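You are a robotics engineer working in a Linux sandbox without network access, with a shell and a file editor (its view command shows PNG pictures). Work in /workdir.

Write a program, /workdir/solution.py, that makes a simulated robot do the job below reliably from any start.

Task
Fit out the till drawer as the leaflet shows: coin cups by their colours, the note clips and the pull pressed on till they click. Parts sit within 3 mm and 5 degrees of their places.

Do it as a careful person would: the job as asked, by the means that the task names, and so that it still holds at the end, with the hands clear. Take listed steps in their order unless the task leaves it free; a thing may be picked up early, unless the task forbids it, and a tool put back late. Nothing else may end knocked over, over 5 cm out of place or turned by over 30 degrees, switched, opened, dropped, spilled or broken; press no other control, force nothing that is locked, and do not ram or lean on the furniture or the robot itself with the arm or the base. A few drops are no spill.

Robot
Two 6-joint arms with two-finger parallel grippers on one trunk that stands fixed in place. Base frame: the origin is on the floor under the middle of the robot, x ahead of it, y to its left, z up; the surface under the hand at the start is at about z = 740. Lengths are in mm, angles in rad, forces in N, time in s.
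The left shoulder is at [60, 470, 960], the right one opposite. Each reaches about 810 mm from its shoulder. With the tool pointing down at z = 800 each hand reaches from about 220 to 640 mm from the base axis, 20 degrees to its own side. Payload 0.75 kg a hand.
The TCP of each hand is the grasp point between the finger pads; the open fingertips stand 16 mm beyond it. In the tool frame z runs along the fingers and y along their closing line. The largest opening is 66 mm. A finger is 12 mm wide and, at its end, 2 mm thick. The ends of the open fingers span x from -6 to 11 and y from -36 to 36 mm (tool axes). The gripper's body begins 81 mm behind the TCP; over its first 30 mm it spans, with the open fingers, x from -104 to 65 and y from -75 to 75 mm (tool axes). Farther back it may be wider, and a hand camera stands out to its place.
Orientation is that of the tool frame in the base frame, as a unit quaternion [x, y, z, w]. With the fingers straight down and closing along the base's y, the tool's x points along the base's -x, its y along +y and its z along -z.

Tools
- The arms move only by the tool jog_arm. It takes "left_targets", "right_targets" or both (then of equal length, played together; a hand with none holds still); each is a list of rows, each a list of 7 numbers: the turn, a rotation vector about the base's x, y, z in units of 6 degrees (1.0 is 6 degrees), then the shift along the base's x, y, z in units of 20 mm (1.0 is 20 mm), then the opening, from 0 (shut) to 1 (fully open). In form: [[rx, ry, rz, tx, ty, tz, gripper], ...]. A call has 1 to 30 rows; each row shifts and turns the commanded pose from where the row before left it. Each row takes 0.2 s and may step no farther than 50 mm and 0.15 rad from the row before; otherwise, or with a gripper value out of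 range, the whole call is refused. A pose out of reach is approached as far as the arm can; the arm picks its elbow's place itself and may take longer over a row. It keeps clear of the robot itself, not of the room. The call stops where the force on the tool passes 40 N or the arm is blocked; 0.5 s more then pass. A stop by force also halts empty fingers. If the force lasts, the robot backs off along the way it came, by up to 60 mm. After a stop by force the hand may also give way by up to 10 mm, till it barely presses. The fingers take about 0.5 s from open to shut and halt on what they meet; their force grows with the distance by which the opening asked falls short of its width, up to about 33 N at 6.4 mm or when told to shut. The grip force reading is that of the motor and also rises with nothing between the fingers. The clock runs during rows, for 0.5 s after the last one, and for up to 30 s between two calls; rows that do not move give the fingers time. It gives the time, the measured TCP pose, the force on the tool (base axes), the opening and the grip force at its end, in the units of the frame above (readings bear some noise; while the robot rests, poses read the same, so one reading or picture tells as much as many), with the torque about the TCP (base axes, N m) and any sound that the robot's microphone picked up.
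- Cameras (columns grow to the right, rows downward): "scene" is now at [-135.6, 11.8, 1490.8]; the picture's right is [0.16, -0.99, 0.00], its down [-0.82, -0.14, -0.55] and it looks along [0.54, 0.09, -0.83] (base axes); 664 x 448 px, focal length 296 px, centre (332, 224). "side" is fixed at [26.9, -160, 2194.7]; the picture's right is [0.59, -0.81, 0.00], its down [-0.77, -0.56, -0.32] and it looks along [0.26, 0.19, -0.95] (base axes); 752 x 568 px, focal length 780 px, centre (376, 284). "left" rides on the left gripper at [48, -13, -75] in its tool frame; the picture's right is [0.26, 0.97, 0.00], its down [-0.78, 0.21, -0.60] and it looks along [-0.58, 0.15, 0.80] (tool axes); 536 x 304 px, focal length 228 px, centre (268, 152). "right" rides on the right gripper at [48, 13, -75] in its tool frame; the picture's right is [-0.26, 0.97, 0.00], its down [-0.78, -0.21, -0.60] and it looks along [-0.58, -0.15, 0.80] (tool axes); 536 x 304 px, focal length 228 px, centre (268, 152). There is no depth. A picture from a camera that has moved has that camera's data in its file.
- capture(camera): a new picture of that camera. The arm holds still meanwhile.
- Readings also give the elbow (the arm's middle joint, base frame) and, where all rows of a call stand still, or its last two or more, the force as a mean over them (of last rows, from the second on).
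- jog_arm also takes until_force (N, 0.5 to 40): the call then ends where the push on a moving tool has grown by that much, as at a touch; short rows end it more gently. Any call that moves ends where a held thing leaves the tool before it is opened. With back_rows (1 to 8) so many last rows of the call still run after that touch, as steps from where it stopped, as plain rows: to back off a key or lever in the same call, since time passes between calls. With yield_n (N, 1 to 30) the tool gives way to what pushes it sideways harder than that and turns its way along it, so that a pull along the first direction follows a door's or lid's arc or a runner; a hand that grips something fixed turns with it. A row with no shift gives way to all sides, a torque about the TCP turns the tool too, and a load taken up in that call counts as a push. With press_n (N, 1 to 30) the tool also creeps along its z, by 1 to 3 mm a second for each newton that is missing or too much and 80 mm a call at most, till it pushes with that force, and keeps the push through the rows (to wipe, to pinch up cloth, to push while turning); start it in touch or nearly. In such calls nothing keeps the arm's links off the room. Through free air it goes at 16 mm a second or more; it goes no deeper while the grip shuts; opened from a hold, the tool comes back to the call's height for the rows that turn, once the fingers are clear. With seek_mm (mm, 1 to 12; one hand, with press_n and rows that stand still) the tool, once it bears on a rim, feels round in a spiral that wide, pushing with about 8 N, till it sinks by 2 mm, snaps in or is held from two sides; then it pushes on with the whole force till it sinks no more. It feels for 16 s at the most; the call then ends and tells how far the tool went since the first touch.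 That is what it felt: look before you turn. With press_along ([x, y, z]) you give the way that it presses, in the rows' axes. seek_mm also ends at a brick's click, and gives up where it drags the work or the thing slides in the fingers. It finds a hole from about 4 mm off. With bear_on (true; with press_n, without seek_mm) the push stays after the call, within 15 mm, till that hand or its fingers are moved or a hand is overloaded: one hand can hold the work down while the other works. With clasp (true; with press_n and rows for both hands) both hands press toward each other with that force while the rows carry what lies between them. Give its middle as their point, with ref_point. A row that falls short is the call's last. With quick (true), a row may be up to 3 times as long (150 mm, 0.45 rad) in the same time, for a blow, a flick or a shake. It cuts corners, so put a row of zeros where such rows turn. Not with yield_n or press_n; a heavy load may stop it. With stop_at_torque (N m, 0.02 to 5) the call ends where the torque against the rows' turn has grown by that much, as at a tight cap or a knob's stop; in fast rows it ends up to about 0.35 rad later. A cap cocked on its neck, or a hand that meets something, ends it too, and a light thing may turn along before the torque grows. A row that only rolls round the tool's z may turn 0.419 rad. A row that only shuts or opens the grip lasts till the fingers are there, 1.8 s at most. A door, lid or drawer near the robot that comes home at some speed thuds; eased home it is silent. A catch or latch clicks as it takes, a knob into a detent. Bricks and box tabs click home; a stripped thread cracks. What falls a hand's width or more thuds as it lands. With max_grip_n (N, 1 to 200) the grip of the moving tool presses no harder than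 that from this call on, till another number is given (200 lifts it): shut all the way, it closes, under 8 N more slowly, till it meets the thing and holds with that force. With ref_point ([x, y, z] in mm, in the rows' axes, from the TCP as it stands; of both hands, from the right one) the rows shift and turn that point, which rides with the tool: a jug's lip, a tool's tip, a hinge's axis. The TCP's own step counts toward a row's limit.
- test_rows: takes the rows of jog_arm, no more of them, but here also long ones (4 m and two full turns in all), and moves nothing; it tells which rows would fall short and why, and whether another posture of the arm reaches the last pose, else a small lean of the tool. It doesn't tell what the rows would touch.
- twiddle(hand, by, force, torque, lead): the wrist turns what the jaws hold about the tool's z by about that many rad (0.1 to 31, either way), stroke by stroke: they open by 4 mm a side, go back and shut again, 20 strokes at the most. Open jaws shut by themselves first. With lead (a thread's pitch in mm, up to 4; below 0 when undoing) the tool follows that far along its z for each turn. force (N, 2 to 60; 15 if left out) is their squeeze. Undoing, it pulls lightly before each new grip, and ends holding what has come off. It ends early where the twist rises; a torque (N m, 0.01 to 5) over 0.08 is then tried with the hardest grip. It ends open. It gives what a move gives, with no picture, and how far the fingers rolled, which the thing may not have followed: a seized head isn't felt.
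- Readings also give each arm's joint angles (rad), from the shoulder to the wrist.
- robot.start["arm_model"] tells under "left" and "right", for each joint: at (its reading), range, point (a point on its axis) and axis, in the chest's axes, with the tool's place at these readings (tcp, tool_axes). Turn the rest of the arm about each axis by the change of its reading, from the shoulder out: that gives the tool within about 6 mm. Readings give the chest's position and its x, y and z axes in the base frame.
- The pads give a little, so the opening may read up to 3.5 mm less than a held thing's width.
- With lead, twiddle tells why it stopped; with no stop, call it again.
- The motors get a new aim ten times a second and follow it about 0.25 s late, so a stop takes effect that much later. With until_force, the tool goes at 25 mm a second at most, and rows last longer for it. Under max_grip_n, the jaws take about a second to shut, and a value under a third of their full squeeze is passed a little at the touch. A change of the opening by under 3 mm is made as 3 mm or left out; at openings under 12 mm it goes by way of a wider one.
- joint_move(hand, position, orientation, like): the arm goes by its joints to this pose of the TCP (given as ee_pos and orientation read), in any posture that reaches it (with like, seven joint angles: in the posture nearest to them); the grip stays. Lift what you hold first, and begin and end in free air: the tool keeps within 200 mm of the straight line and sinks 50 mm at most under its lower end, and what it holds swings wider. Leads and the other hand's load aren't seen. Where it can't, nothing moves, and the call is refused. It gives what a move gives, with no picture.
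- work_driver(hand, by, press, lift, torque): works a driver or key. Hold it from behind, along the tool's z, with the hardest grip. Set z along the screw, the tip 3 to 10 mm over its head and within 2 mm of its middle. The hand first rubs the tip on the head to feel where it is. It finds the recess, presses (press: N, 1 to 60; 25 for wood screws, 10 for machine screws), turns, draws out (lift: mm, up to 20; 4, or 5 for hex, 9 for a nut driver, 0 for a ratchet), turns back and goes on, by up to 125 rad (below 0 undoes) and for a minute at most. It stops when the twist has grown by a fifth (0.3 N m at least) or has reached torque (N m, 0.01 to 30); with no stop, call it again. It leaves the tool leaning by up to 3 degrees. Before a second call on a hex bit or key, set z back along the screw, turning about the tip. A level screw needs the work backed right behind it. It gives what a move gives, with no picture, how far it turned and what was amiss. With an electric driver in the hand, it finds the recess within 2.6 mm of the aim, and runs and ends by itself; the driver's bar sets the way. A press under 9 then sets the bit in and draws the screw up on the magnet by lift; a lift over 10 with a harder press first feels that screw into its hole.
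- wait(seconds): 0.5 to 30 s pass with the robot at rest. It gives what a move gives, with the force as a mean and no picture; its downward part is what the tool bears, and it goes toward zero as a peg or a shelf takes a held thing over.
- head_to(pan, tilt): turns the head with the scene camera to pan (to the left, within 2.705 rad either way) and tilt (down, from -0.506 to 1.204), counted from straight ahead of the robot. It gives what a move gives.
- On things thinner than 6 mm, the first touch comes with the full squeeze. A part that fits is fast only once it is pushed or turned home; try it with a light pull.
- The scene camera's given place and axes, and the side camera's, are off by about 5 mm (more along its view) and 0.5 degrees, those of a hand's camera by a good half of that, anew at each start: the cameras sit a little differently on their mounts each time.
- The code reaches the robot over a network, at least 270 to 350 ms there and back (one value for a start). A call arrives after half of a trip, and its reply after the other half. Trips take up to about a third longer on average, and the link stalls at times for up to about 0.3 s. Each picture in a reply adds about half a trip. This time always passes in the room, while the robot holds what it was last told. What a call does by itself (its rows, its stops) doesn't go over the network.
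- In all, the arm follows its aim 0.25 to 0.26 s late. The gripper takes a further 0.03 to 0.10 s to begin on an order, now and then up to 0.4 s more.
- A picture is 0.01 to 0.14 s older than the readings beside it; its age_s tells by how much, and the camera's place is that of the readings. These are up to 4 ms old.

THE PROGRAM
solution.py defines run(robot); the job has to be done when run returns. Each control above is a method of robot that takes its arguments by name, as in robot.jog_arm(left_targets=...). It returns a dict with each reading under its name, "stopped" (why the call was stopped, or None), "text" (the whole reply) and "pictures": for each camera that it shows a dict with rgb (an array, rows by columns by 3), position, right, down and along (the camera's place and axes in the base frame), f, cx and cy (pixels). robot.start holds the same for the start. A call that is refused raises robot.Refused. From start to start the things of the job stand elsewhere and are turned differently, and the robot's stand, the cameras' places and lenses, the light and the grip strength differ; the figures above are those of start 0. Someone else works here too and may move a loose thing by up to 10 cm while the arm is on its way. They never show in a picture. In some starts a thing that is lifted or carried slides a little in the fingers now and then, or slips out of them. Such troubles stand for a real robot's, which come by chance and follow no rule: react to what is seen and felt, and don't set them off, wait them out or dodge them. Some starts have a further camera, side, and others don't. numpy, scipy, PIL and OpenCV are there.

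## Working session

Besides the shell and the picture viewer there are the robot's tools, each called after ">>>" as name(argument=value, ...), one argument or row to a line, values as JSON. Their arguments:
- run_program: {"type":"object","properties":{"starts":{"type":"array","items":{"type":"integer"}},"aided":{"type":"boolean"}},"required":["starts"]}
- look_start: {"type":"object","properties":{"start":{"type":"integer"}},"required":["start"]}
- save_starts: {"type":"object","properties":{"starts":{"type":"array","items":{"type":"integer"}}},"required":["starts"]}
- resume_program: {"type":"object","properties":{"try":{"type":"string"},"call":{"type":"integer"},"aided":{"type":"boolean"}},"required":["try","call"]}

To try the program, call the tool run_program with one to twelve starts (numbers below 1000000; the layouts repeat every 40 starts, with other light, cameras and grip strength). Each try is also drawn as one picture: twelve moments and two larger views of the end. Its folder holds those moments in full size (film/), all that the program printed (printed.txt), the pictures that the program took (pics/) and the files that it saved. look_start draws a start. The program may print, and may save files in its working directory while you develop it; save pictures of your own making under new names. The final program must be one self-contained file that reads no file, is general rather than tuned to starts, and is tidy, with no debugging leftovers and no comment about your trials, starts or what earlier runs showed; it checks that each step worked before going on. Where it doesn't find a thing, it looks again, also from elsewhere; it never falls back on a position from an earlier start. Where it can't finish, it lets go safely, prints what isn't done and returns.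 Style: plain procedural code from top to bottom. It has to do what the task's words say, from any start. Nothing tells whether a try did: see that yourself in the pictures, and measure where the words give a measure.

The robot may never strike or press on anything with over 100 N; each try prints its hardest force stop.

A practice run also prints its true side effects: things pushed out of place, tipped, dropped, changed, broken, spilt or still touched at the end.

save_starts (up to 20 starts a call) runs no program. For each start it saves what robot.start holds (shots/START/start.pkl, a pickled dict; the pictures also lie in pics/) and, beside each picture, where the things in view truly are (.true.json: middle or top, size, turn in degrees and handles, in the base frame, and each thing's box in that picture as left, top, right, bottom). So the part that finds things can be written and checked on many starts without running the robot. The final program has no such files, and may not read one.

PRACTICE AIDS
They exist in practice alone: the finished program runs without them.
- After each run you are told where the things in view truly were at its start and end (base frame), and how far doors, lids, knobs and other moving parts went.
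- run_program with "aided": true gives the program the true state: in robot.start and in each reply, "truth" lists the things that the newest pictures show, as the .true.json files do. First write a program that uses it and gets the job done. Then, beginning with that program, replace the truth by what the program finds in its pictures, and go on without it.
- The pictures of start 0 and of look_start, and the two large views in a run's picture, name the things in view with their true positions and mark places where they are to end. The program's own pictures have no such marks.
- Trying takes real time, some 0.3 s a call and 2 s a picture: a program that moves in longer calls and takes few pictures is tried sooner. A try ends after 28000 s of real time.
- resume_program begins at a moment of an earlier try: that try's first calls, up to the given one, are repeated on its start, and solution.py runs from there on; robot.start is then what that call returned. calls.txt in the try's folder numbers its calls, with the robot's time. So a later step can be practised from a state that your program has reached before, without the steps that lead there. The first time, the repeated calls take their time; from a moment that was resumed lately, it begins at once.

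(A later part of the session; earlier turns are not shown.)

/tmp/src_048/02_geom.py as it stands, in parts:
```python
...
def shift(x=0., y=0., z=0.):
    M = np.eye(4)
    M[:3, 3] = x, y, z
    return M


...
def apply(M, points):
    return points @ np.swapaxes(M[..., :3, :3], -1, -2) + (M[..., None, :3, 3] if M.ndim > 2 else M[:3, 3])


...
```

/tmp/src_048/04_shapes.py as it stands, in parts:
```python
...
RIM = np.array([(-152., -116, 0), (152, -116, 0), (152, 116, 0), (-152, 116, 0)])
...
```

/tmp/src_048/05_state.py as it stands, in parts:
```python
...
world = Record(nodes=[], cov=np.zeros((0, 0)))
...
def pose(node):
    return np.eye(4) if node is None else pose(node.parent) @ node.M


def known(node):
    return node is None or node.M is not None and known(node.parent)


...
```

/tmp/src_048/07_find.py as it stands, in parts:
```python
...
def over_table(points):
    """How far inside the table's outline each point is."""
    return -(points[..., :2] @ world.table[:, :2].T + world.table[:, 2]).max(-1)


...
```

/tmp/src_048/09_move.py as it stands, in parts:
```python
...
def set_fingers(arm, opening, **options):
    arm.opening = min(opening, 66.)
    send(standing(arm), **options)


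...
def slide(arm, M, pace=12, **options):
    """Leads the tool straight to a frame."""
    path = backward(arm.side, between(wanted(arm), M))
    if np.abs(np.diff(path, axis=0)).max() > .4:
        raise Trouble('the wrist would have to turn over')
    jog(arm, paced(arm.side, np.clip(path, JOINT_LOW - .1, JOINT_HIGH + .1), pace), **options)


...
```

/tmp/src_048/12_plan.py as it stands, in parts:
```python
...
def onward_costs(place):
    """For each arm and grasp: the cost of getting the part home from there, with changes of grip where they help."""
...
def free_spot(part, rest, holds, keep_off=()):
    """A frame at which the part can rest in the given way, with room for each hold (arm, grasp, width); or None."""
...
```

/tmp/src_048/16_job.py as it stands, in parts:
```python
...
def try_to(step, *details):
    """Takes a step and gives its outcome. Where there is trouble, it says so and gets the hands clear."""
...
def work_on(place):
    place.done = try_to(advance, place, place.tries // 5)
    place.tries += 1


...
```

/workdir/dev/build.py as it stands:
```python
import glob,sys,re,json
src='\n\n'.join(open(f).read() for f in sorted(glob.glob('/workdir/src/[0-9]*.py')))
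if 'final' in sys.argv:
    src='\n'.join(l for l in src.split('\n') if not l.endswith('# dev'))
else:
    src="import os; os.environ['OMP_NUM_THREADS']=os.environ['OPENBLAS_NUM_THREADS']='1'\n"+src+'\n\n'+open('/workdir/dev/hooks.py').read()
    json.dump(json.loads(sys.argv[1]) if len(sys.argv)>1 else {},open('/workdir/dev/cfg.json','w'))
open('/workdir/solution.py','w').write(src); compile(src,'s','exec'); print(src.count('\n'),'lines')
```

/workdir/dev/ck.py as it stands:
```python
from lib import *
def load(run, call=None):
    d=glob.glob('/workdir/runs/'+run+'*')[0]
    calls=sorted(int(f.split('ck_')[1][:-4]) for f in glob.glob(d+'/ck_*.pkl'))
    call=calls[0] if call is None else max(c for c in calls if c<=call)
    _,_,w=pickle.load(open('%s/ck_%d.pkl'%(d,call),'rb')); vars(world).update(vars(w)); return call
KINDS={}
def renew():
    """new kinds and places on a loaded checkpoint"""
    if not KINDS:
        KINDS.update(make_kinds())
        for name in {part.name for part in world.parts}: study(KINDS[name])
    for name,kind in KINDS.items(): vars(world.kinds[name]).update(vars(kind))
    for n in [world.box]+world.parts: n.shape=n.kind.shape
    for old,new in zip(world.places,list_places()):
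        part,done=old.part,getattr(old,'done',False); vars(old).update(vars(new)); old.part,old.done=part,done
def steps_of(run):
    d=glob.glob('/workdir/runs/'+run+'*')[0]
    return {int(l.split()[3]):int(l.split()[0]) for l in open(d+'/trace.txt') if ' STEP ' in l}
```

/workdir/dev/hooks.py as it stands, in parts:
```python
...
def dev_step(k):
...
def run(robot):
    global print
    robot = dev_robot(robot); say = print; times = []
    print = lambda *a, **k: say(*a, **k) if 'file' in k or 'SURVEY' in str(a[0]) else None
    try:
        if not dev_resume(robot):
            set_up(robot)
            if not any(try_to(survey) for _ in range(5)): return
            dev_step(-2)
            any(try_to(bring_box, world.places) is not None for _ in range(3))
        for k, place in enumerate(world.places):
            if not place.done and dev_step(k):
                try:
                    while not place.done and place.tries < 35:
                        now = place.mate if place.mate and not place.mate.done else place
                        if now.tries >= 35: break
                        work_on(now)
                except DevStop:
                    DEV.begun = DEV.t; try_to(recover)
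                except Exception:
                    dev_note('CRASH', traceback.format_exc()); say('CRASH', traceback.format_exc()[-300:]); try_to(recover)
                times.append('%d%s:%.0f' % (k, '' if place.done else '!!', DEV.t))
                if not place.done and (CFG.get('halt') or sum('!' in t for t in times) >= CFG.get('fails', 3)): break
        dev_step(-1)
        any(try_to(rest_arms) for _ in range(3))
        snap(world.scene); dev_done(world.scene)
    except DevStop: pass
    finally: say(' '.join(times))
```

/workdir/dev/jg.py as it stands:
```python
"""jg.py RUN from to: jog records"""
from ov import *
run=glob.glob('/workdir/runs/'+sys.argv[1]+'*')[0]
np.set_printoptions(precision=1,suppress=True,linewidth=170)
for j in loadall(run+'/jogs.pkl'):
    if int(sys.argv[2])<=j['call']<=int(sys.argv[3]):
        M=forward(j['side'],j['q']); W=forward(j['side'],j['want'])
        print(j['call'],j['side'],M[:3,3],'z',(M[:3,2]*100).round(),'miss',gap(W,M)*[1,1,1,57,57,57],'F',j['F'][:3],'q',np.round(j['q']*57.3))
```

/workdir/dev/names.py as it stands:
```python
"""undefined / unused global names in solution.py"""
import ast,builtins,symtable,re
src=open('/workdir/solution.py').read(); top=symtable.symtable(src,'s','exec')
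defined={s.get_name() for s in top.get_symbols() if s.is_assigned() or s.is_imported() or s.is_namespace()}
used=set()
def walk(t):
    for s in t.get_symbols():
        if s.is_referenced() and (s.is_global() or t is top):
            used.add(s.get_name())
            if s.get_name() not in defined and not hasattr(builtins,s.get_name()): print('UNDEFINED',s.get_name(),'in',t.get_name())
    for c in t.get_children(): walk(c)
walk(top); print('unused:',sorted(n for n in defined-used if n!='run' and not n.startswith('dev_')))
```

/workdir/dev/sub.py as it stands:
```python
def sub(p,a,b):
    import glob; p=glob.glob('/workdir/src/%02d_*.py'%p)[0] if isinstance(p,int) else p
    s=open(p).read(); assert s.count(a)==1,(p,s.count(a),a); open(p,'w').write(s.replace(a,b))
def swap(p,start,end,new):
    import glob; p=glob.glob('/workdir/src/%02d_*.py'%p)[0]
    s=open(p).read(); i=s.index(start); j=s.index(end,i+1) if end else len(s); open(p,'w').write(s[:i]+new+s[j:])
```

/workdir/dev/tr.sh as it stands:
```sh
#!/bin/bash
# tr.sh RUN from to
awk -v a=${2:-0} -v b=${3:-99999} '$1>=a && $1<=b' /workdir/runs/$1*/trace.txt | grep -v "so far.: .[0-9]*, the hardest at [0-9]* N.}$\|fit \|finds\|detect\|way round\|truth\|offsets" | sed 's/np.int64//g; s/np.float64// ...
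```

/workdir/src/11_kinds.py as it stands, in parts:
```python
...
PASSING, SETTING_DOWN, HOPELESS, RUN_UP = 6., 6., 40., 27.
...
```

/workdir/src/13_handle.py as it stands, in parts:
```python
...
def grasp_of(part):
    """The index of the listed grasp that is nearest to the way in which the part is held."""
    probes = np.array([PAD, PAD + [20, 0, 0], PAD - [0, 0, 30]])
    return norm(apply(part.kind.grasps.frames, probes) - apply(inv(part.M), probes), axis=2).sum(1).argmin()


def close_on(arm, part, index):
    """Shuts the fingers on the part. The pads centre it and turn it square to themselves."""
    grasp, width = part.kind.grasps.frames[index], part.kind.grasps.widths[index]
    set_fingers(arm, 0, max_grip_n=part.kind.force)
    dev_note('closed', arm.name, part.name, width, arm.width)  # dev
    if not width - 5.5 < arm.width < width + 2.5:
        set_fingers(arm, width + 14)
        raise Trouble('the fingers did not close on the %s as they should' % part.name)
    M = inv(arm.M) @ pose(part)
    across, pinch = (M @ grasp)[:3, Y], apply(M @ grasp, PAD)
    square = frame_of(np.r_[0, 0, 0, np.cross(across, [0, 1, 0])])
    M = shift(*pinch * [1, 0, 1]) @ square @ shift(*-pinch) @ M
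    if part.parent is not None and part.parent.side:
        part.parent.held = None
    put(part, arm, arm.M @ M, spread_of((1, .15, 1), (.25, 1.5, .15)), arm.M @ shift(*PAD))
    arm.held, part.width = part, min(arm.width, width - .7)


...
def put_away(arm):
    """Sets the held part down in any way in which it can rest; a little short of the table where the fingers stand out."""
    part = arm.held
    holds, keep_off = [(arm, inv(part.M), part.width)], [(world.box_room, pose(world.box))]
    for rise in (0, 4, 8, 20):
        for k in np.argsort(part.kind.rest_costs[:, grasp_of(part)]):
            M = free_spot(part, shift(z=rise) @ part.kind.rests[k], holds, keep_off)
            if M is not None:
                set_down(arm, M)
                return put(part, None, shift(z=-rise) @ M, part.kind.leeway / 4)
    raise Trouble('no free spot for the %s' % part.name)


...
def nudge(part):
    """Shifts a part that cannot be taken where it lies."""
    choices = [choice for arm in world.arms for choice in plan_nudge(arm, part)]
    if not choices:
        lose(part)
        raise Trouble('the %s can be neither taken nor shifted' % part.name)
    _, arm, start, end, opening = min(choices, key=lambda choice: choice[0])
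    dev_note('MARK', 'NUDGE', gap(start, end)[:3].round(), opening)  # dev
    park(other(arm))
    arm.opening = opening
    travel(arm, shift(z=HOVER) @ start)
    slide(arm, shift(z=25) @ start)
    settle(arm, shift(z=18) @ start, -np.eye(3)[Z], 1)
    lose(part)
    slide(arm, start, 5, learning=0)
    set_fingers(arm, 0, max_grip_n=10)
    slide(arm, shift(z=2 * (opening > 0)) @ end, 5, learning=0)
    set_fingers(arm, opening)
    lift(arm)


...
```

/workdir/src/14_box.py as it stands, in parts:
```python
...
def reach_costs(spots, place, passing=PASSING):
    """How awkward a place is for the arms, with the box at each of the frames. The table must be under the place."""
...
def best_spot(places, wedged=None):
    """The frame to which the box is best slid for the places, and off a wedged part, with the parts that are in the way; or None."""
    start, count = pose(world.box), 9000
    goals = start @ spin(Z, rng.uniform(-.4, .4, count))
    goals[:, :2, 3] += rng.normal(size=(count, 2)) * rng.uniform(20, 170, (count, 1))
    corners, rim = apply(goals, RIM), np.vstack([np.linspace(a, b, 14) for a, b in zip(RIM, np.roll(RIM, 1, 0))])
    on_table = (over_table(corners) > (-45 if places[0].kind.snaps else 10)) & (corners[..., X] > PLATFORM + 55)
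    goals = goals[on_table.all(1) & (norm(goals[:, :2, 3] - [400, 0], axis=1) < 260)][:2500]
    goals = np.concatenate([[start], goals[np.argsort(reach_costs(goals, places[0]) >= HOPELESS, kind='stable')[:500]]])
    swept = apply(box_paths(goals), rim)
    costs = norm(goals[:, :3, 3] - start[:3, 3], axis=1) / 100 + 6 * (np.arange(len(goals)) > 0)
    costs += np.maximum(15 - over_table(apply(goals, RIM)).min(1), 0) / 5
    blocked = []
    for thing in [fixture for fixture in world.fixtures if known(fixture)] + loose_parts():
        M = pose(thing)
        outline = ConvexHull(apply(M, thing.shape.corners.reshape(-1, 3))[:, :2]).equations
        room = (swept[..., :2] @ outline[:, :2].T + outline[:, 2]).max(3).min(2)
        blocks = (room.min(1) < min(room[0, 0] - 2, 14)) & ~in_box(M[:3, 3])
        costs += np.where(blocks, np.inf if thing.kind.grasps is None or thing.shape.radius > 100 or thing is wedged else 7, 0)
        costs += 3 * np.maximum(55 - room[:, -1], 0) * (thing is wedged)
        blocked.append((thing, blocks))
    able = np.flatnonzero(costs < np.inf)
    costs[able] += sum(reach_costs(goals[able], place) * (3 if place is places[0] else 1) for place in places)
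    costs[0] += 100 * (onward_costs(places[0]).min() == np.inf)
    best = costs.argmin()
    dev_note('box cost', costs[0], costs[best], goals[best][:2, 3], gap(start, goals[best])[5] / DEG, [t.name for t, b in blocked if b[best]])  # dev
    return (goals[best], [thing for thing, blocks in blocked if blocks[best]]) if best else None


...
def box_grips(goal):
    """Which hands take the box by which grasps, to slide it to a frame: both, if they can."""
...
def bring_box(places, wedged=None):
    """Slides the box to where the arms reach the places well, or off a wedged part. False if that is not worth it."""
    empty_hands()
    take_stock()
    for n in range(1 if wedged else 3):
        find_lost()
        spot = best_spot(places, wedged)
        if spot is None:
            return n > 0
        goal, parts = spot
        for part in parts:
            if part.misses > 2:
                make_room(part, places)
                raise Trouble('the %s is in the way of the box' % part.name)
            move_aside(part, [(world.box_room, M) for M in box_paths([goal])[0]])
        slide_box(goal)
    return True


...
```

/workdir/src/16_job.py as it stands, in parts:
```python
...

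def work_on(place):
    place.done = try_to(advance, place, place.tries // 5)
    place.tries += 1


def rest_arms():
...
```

>>> resume_program(
  try="048_start153",
  call=1079,
  aided=true,
)

```text
start 153: the program ran to its end; ended at 2706 s after 206 calls; force stops 0; side effects: none; picture: runs/049_start153/film.png
truly, at the start (base frame, mm): till drawer box middle [613.0, -66.0, 767.0], turned 102.0 degrees; long divider middle [539.0, -322.0, 757.0], turned 0.0 degrees; long divider middle [539.0, -360.0, 757.0], turned 0.0 degrees; short divider middle [548.0, -398.0, 757.0], turned 0.0 degrees; short divider middle [539.0, -436.0, 757.0], turned 0.0 degrees; short divider middle [539.0, -474.0, 757.0], turned 0.0 degrees; oak front middle [539.0, -279.0, 767.0], turned -180.0 degrees; coin cup middle [528.0, 287.0, 760.0], turned 122.0 degrees; coin cup middle [427.0, 381.0, 760.0], turned 91.0 degrees; coin cup middle [502.0, 151.0, 760.0], turned -94.0 degrees; coin cup middle [399.0, 192.0, 760.0], turned -78.0 degrees; coin cup middle [513.0, 421.0, 760.0], turned 139.0 degrees; coin cup middle [397.0, 288.0, 760.0], turned -58.0 degrees; coin cup middle [405.0, 16.0, 760.0], turned 116.0 degrees; coin cup middle [394.0, 134.0, 760.0], turned -105.0 degrees; brass pull middle [421.0, -71.0, 748.0], turned -99.0 degrees
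truly, at the end (base frame, mm): till drawer box middle [413.0, 189.0, 767.0], turned 92.0 degrees; long divider middle [494.0, 191.0, 761.0], turned 92.0 degrees; long divider middle [438.0, 190.0, 761.0], turned 92.0 degrees; short divider middle [405.0, 261.0, 761.0], turned -178.0 degrees; short divider middle [410.0, 117.0, 761.0], turned -178.0 degrees; short divider middle [407.0, 188.0, 761.0], turned -178.0 degrees; oak front middle [518.0, 192.0, 771.0], turned 92.0 degrees; coin cup middle [470.0, 67.0, 768.0], turned 92.0 degrees; coin cup middle [468.0, 138.0, 768.0], turned -88.0 degrees; coin cup middle [469.0, 99.0, 768.0], turned 92.0 degrees; coin cup middle [466.0, 210.0, 768.0], turned 92.0 degrees; coin cup middle [465.0, 243.0, 768.0], turned 92.0 degrees; coin cup middle [467.0, 170.0, 768.0], turned -88.0 degrees; coin cup middle [463.0, 315.0, 768.0], turned 92.0 degrees; coin cup middle [464.0, 282.0, 768.0], turned 92.0 degrees; brass pull middle [531.0, 193.0, 771.0], turned -88.0 degrees
17:2544 18:2696
```

```bash
cd /workdir/dev && python3 st.py 049 | cut -c1-600; ./tr.sh 049_start153 1079 1200 130 | grep  "pick cost\|box cost\|TROUBLE\|NUDGE\|closed"
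```

```text
153 17 @1079 SLID3 [1097]!no way to take a note! NUDGE [ 1. 29. 0.] 37.57 [1106]!stopped in row 6 (left hand):! u c [1124]!no way to take a note! NUDGE [-8. 68. 0.] 40.46 [1132]!stopped in row 5 (left hand):! u c [1142]!no way to take a note! NUDGE [-18. 26. 0.] 39.91 c L16.4 R16.4 a3 3/4 1/2 *snap R(-0/1)
153 18 @1209 SLID3 R10 L10 a2 -2/-2 P12 *snap 0/1 R(-1/0)
153 -1 @1282
1082 2256 box cost 66.01 46.35 [480.22  15.83] 1.22 []
1097 2283 box cost 40.07 40.07 [476.72  15.33] 0.0 []
1097 2283 pick cost inf ['note clip', 'left'] [(0), 13]
1097 2283 TROUBLE no way to take a note clip and get it to its place
1100 2294 MARK NUDGE [ 1. 29.  0.] 37.57
1106 2317 TROUBLE stopped in row 6 (left hand): the held thing left the tool; the commanded pose is now the measured one
1124 2361 pick cost inf ['note clip', 'left'] [(0), 13]
1124 2361 TROUBLE no way to take a note clip and get it to its place
1126 2368 MARK NUDGE [-8. 68.  0.] 40.46
1132 2388 TROUBLE stopped in row 5 (left hand): the held thing left the tool; the commanded pose is now the measured one
1142 2410 pick cost inf ['note clip', 'left'] [(0), 13]
1142 2410 TROUBLE no way to take a note clip and get it to its place
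1145 2414 MARK NUDGE [-18.  26.   0.] 39.91
1159 2450 pick cost 15.83 ['note clip', 'left'] [(115), 13]
1167 2465 closed left note clip 16.4 15.4
1177 2484 closed right note clip 16.4 15.4
```

View /workdir/runs/049_start153/film.png

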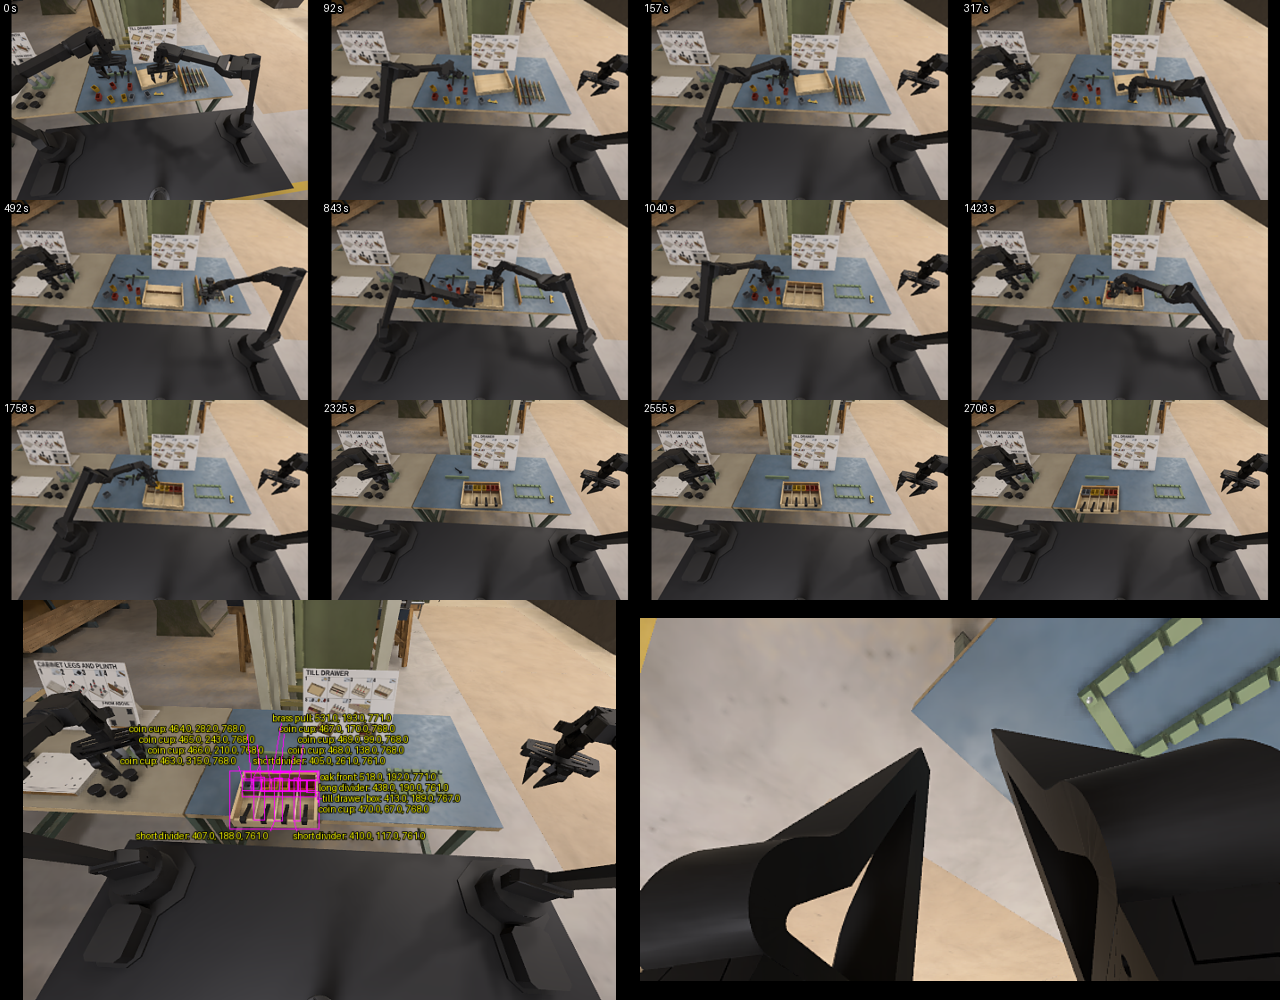

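```bash
cd /workdir/dev && ./tr.sh 048_start134 903 935 170 | grep -v "fit\|finds" | head -20; python3 jg.py 048_start134 908 916 | cut -c1-170; sed -n 912,916p ../runs/048_start134/calls.txt; ./tr.sh 048_start126 172 222 130 | grep -v "fit\|finds\|truth\|way round" | head -30; ./tr.sh 048_start140 833 839 230 | grep -v "fit\|finds\|truth\|way round"
```

```text
903 1792 RESULT note clip True True [ 0.35 -0.38  2.46] [1.62 0.62 4.22]
903 1792 STEP 18 pull cpu 67 real 2962
903 1792 pick cost 14.42 ['pull', 'left'] [(284), 13]
912 1809 closed left pull 12.0 11.0
913 1812 direct [inf inf]
913 1812 change 9.71 11.79
914 1815   reply jog_arm stopped in row 4 (left hand): the held thing left the tool; the commanded pose is now the measured one {'stopped in row 4 (left hand)': 'the held
914 1815 TROUBLE a part slipped out of the fingers
908 1 [220.9 170.6 787.4] z [   2.    2. -100.] miss [ 0.2 -0.2 -0.1  0.1 -0.1 -0.7] F [ 0.9 -0.3  2.4] q [  63.   19.  123.   -3.   38. -120.]
910 1 [219.7 171.2 771. ] z [   2.    2. -100.] miss [-0.6  0.3 -0.5  0.   0.1 -0. ] F [ 0.4 -0.1  2.1] q [  63.   22.  123.   -3.   35. -120.]
911 1 [219.3 172.4 757.1] z [   2.    2. -100.] miss [-0.8  1.6 -0.4  0.4  0.1  0.5] F [-1.5  2.5  2.6] q [  63.   24.  123.   -3.   33. -119.]
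913 1 [289.7 170.6 826.6] z [   2.    3. -100.] miss [-1.  -0.4 -0.3 -0.1  0.1 -0.4] F [-4.   3.2 -0.5] q [  54.   19.  113.   -3.   49. -129.]
916 1 [ 329.6  562.  1002.5] z [  -1.    4. -100.] miss [-1.  -0.9  3.1  0.3 -0.3 -0.5] F [4.5 0.8 0.8] q [-17. -13. 115.  -2.  77.  12.]
912 1809.3 s jog_arm
913 1812.4 s jog_arm
914 1814.6 s jog_arm
915 1815.7 s joint_move
916 1821.9 s jog_arm
177 352 closed right short divider 6.0 5.0
178 354 direct [5.72]
178 354 change 14.14 inf
182 360 doubt 2.14
184 365 doubt 0.49
187 368 aim [ 0.69  0.02 36.07] [ 0.83  0.09 36.65]
190 372 aim [ 0.24 -1.9  32.18] [ 0.96 -1.71 33.63]
192 376 aim [ 1.29  1.38 34.75] [ 1.82  1.5  35.59]
194 379 aim [-1.42 -0.94 36.33] [-0.31 -0.84 36.88]
196 382 aim [ 0.    0.56 36.31] [ 0.82  0.6  36.47]
199 397 pressed 23.83 [-3.7, -8.8, 1.9]
201 397 height [-0.65 -2.04 13.1 ] [-0.22  0.9  30.8 ]
203 400 pressed 53.96 None
205 400 height [ 0.19 -3.69 38.42] [ 0.65 -1.16 54.09]
208 403 doubt 0.42
210 406 doubt 0.57
213 409 aim [ 0.17 -0.08 35.48] [ 0.79 -0.03 35.71]
216 412 aim [ 1.09 -0.1  33.76] [ 1.93  0.12 35.37]
218 416 aim [ 0.22 -0.42 35.51] [ 0.38 -0.38 35.85]
218 416 TROUBLE the short divider does not go in
219 419 TROUBLE no free spot for the short divider
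219 419 direct [inf]
219 419 change 14.2 inf
833 1699 pressed 49.07 None
835 1699 height [ 6.26  1.41 47.63] [ 7.26  2.16 49.2 ]
835 1699 TROUBLE the yellow cup does not go in beside its mate
837 1704   reply jog_arm None {'right hand out of reach, approached as far as the arm can': 'row 6 (row 6: the arm would meet the other arm; short by 7.0 mm and 0.07 rad)'}
837 1704 TROUBLE a hand cannot reach that far
```

```bash
cd /workdir/dev && grep -l CRASH ../runs/04*/trace.txt; python3 - <<'E'
from sub import *
sub(13,'''    set_fingers(arm, 0, max_grip_n=10)
    slide(arm, shift(z=2 * (opening > 0)) @ end, 5, learning=0)
''','''    set_fingers(arm, 0, max_grip_n=part.kind.force)
    for M in (start, end):
        slide(arm, shift(z=8 if opening else 0) @ M, 5, learning=0)
''')
sub(13,'''        for k in np.argsort(part.kind.rest_costs[:, grasp_of(part)]):
            M = free_spot(part, shift(z=rise) @ part.kind.rests[k], holds, keep_off)
''','''        for rest in [part.kind.rests[k] for k in np.argsort(part.kind.rest_costs[:, grasp_of(part)])] + part.kind.landings:
            M = free_spot(part, shift(z=rise) @ rest, holds, keep_off)
''')
sub(14,"    start, count = pose(world.box), 9000\n","    start, count, first = pose(world.box), 9000, places[:1]\n")
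sub(14,"(-45 if places[0].kind.snaps else 10)","(-45 if any(place.kind.snaps for place in first) else 10)")
sub(14,'''    goals = np.concatenate([[start], goals[np.argsort(reach_costs(goals, places[0]) >= HOPELESS, kind='stable')[:500]]])
''','''    for place in first:
        goals = goals[np.argsort(reach_costs(goals, place) >= HOPELESS, kind='stable')]
    goals = np.concatenate([[start], goals[:500]])
''')
sub(14,"(3 if place is places[0] else 1) for place in places)","(1 if n else 3) for n, place in enumerate(places))")
sub(14,"100 * (onward_costs(places[0]).min() == np.inf)","100 * any(onward_costs(place).min() == np.inf for place in first)")
sub(14,'''"""Slides the box to where the arms reach the places well, or off a wedged part. False if that is not worth it."""''','''"""Slides the box to where it stands safely and the arms reach the places well, or off a wedged part. False if that is not worth it."""''')
sub(16,'''        work_on(place)

''','''        work_on(place)
    if known(world.box) and over_table(apply(pose(world.box), RIM)).min() < -15:
        any(try_to(bring_box, []) is not None for _ in range(3))

''')
sub('hooks.py','''        dev_step(-1)
''','''        dev_step(-1)
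        if known(world.box) and over_table(apply(pose(world.box), RIM)).min() < -15:
            any(try_to(bring_box, []) is not None for _ in range(3))
''')
E
cat > t88.py <<'E'
from ck import *
best_spot.__globals__["dev_note"]=print
load('049_start153',1282); renew(); s=best_spot([]); print(over_table(apply(s[0],RIM)), len(box_grips(s[0])))
E
python3 t88.py; python3 names.py; cd ..; python3 dev/build.py '{"limit":800,"fails":1}'
```

```text
../runs/045_start108/trace.txt
../runs/045_start120/trace.txt
../runs/045_start123/trace.txt
../runs/045_start98/trace.txt
box cost 10.956315392092268 6.594614719275891 [480.39 188.  ] 0.7235548313067027 []
[260.71 202.54  17.8   28.86] 2
unused: ['glob', 'sys']
2758 lines
```

```bash
cd /workdir/runs; for r in 045_start108 045_start120 045_start123 045_start98; do grep -A40 CRASH $r/trace.txt | grep -B3 "Error" | cut -c1-160 | head -4; done
```

```text
  File "solution.py", line 2160, in is_past
    dev_note('pressed', height(part, place), DEV.last[arm.name + '_wrist_force'])  # dev
                                             ~~~~~~~~^^^^^^^^^^^^^^^^^^^^^^^^^^^
KeyError: 'right_wrist_force'
  File "solution.py", line 2160, in is_past
    dev_note('pressed', height(part, place), DEV.last[arm.name + '_wrist_force'])  # dev
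                                             ~~~~~~~~^^^^^^^^^^^^^^^^^^^^^^^^^^^
KeyError: 'right_wrist_force'
  File "solution.py", line 2160, in is_past
    dev_note('pressed', height(part, place), DEV.last[arm.name + '_wrist_force'])  # dev
                                             ~~~~~~~~^^^^^^^^^^^^^^^^^^^^^^^^^^^
KeyError: 'right_wrist_force'
  File "solution.py", line 2160, in is_past
    dev_note('pressed', height(part, place), DEV.last[arm.name + '_wrist_force'])  # dev
                                             ~~~~~~~~^^^^^^^^^^^^^^^^^^^^^^^^^^^
KeyError: 'right_wrist_force'
```

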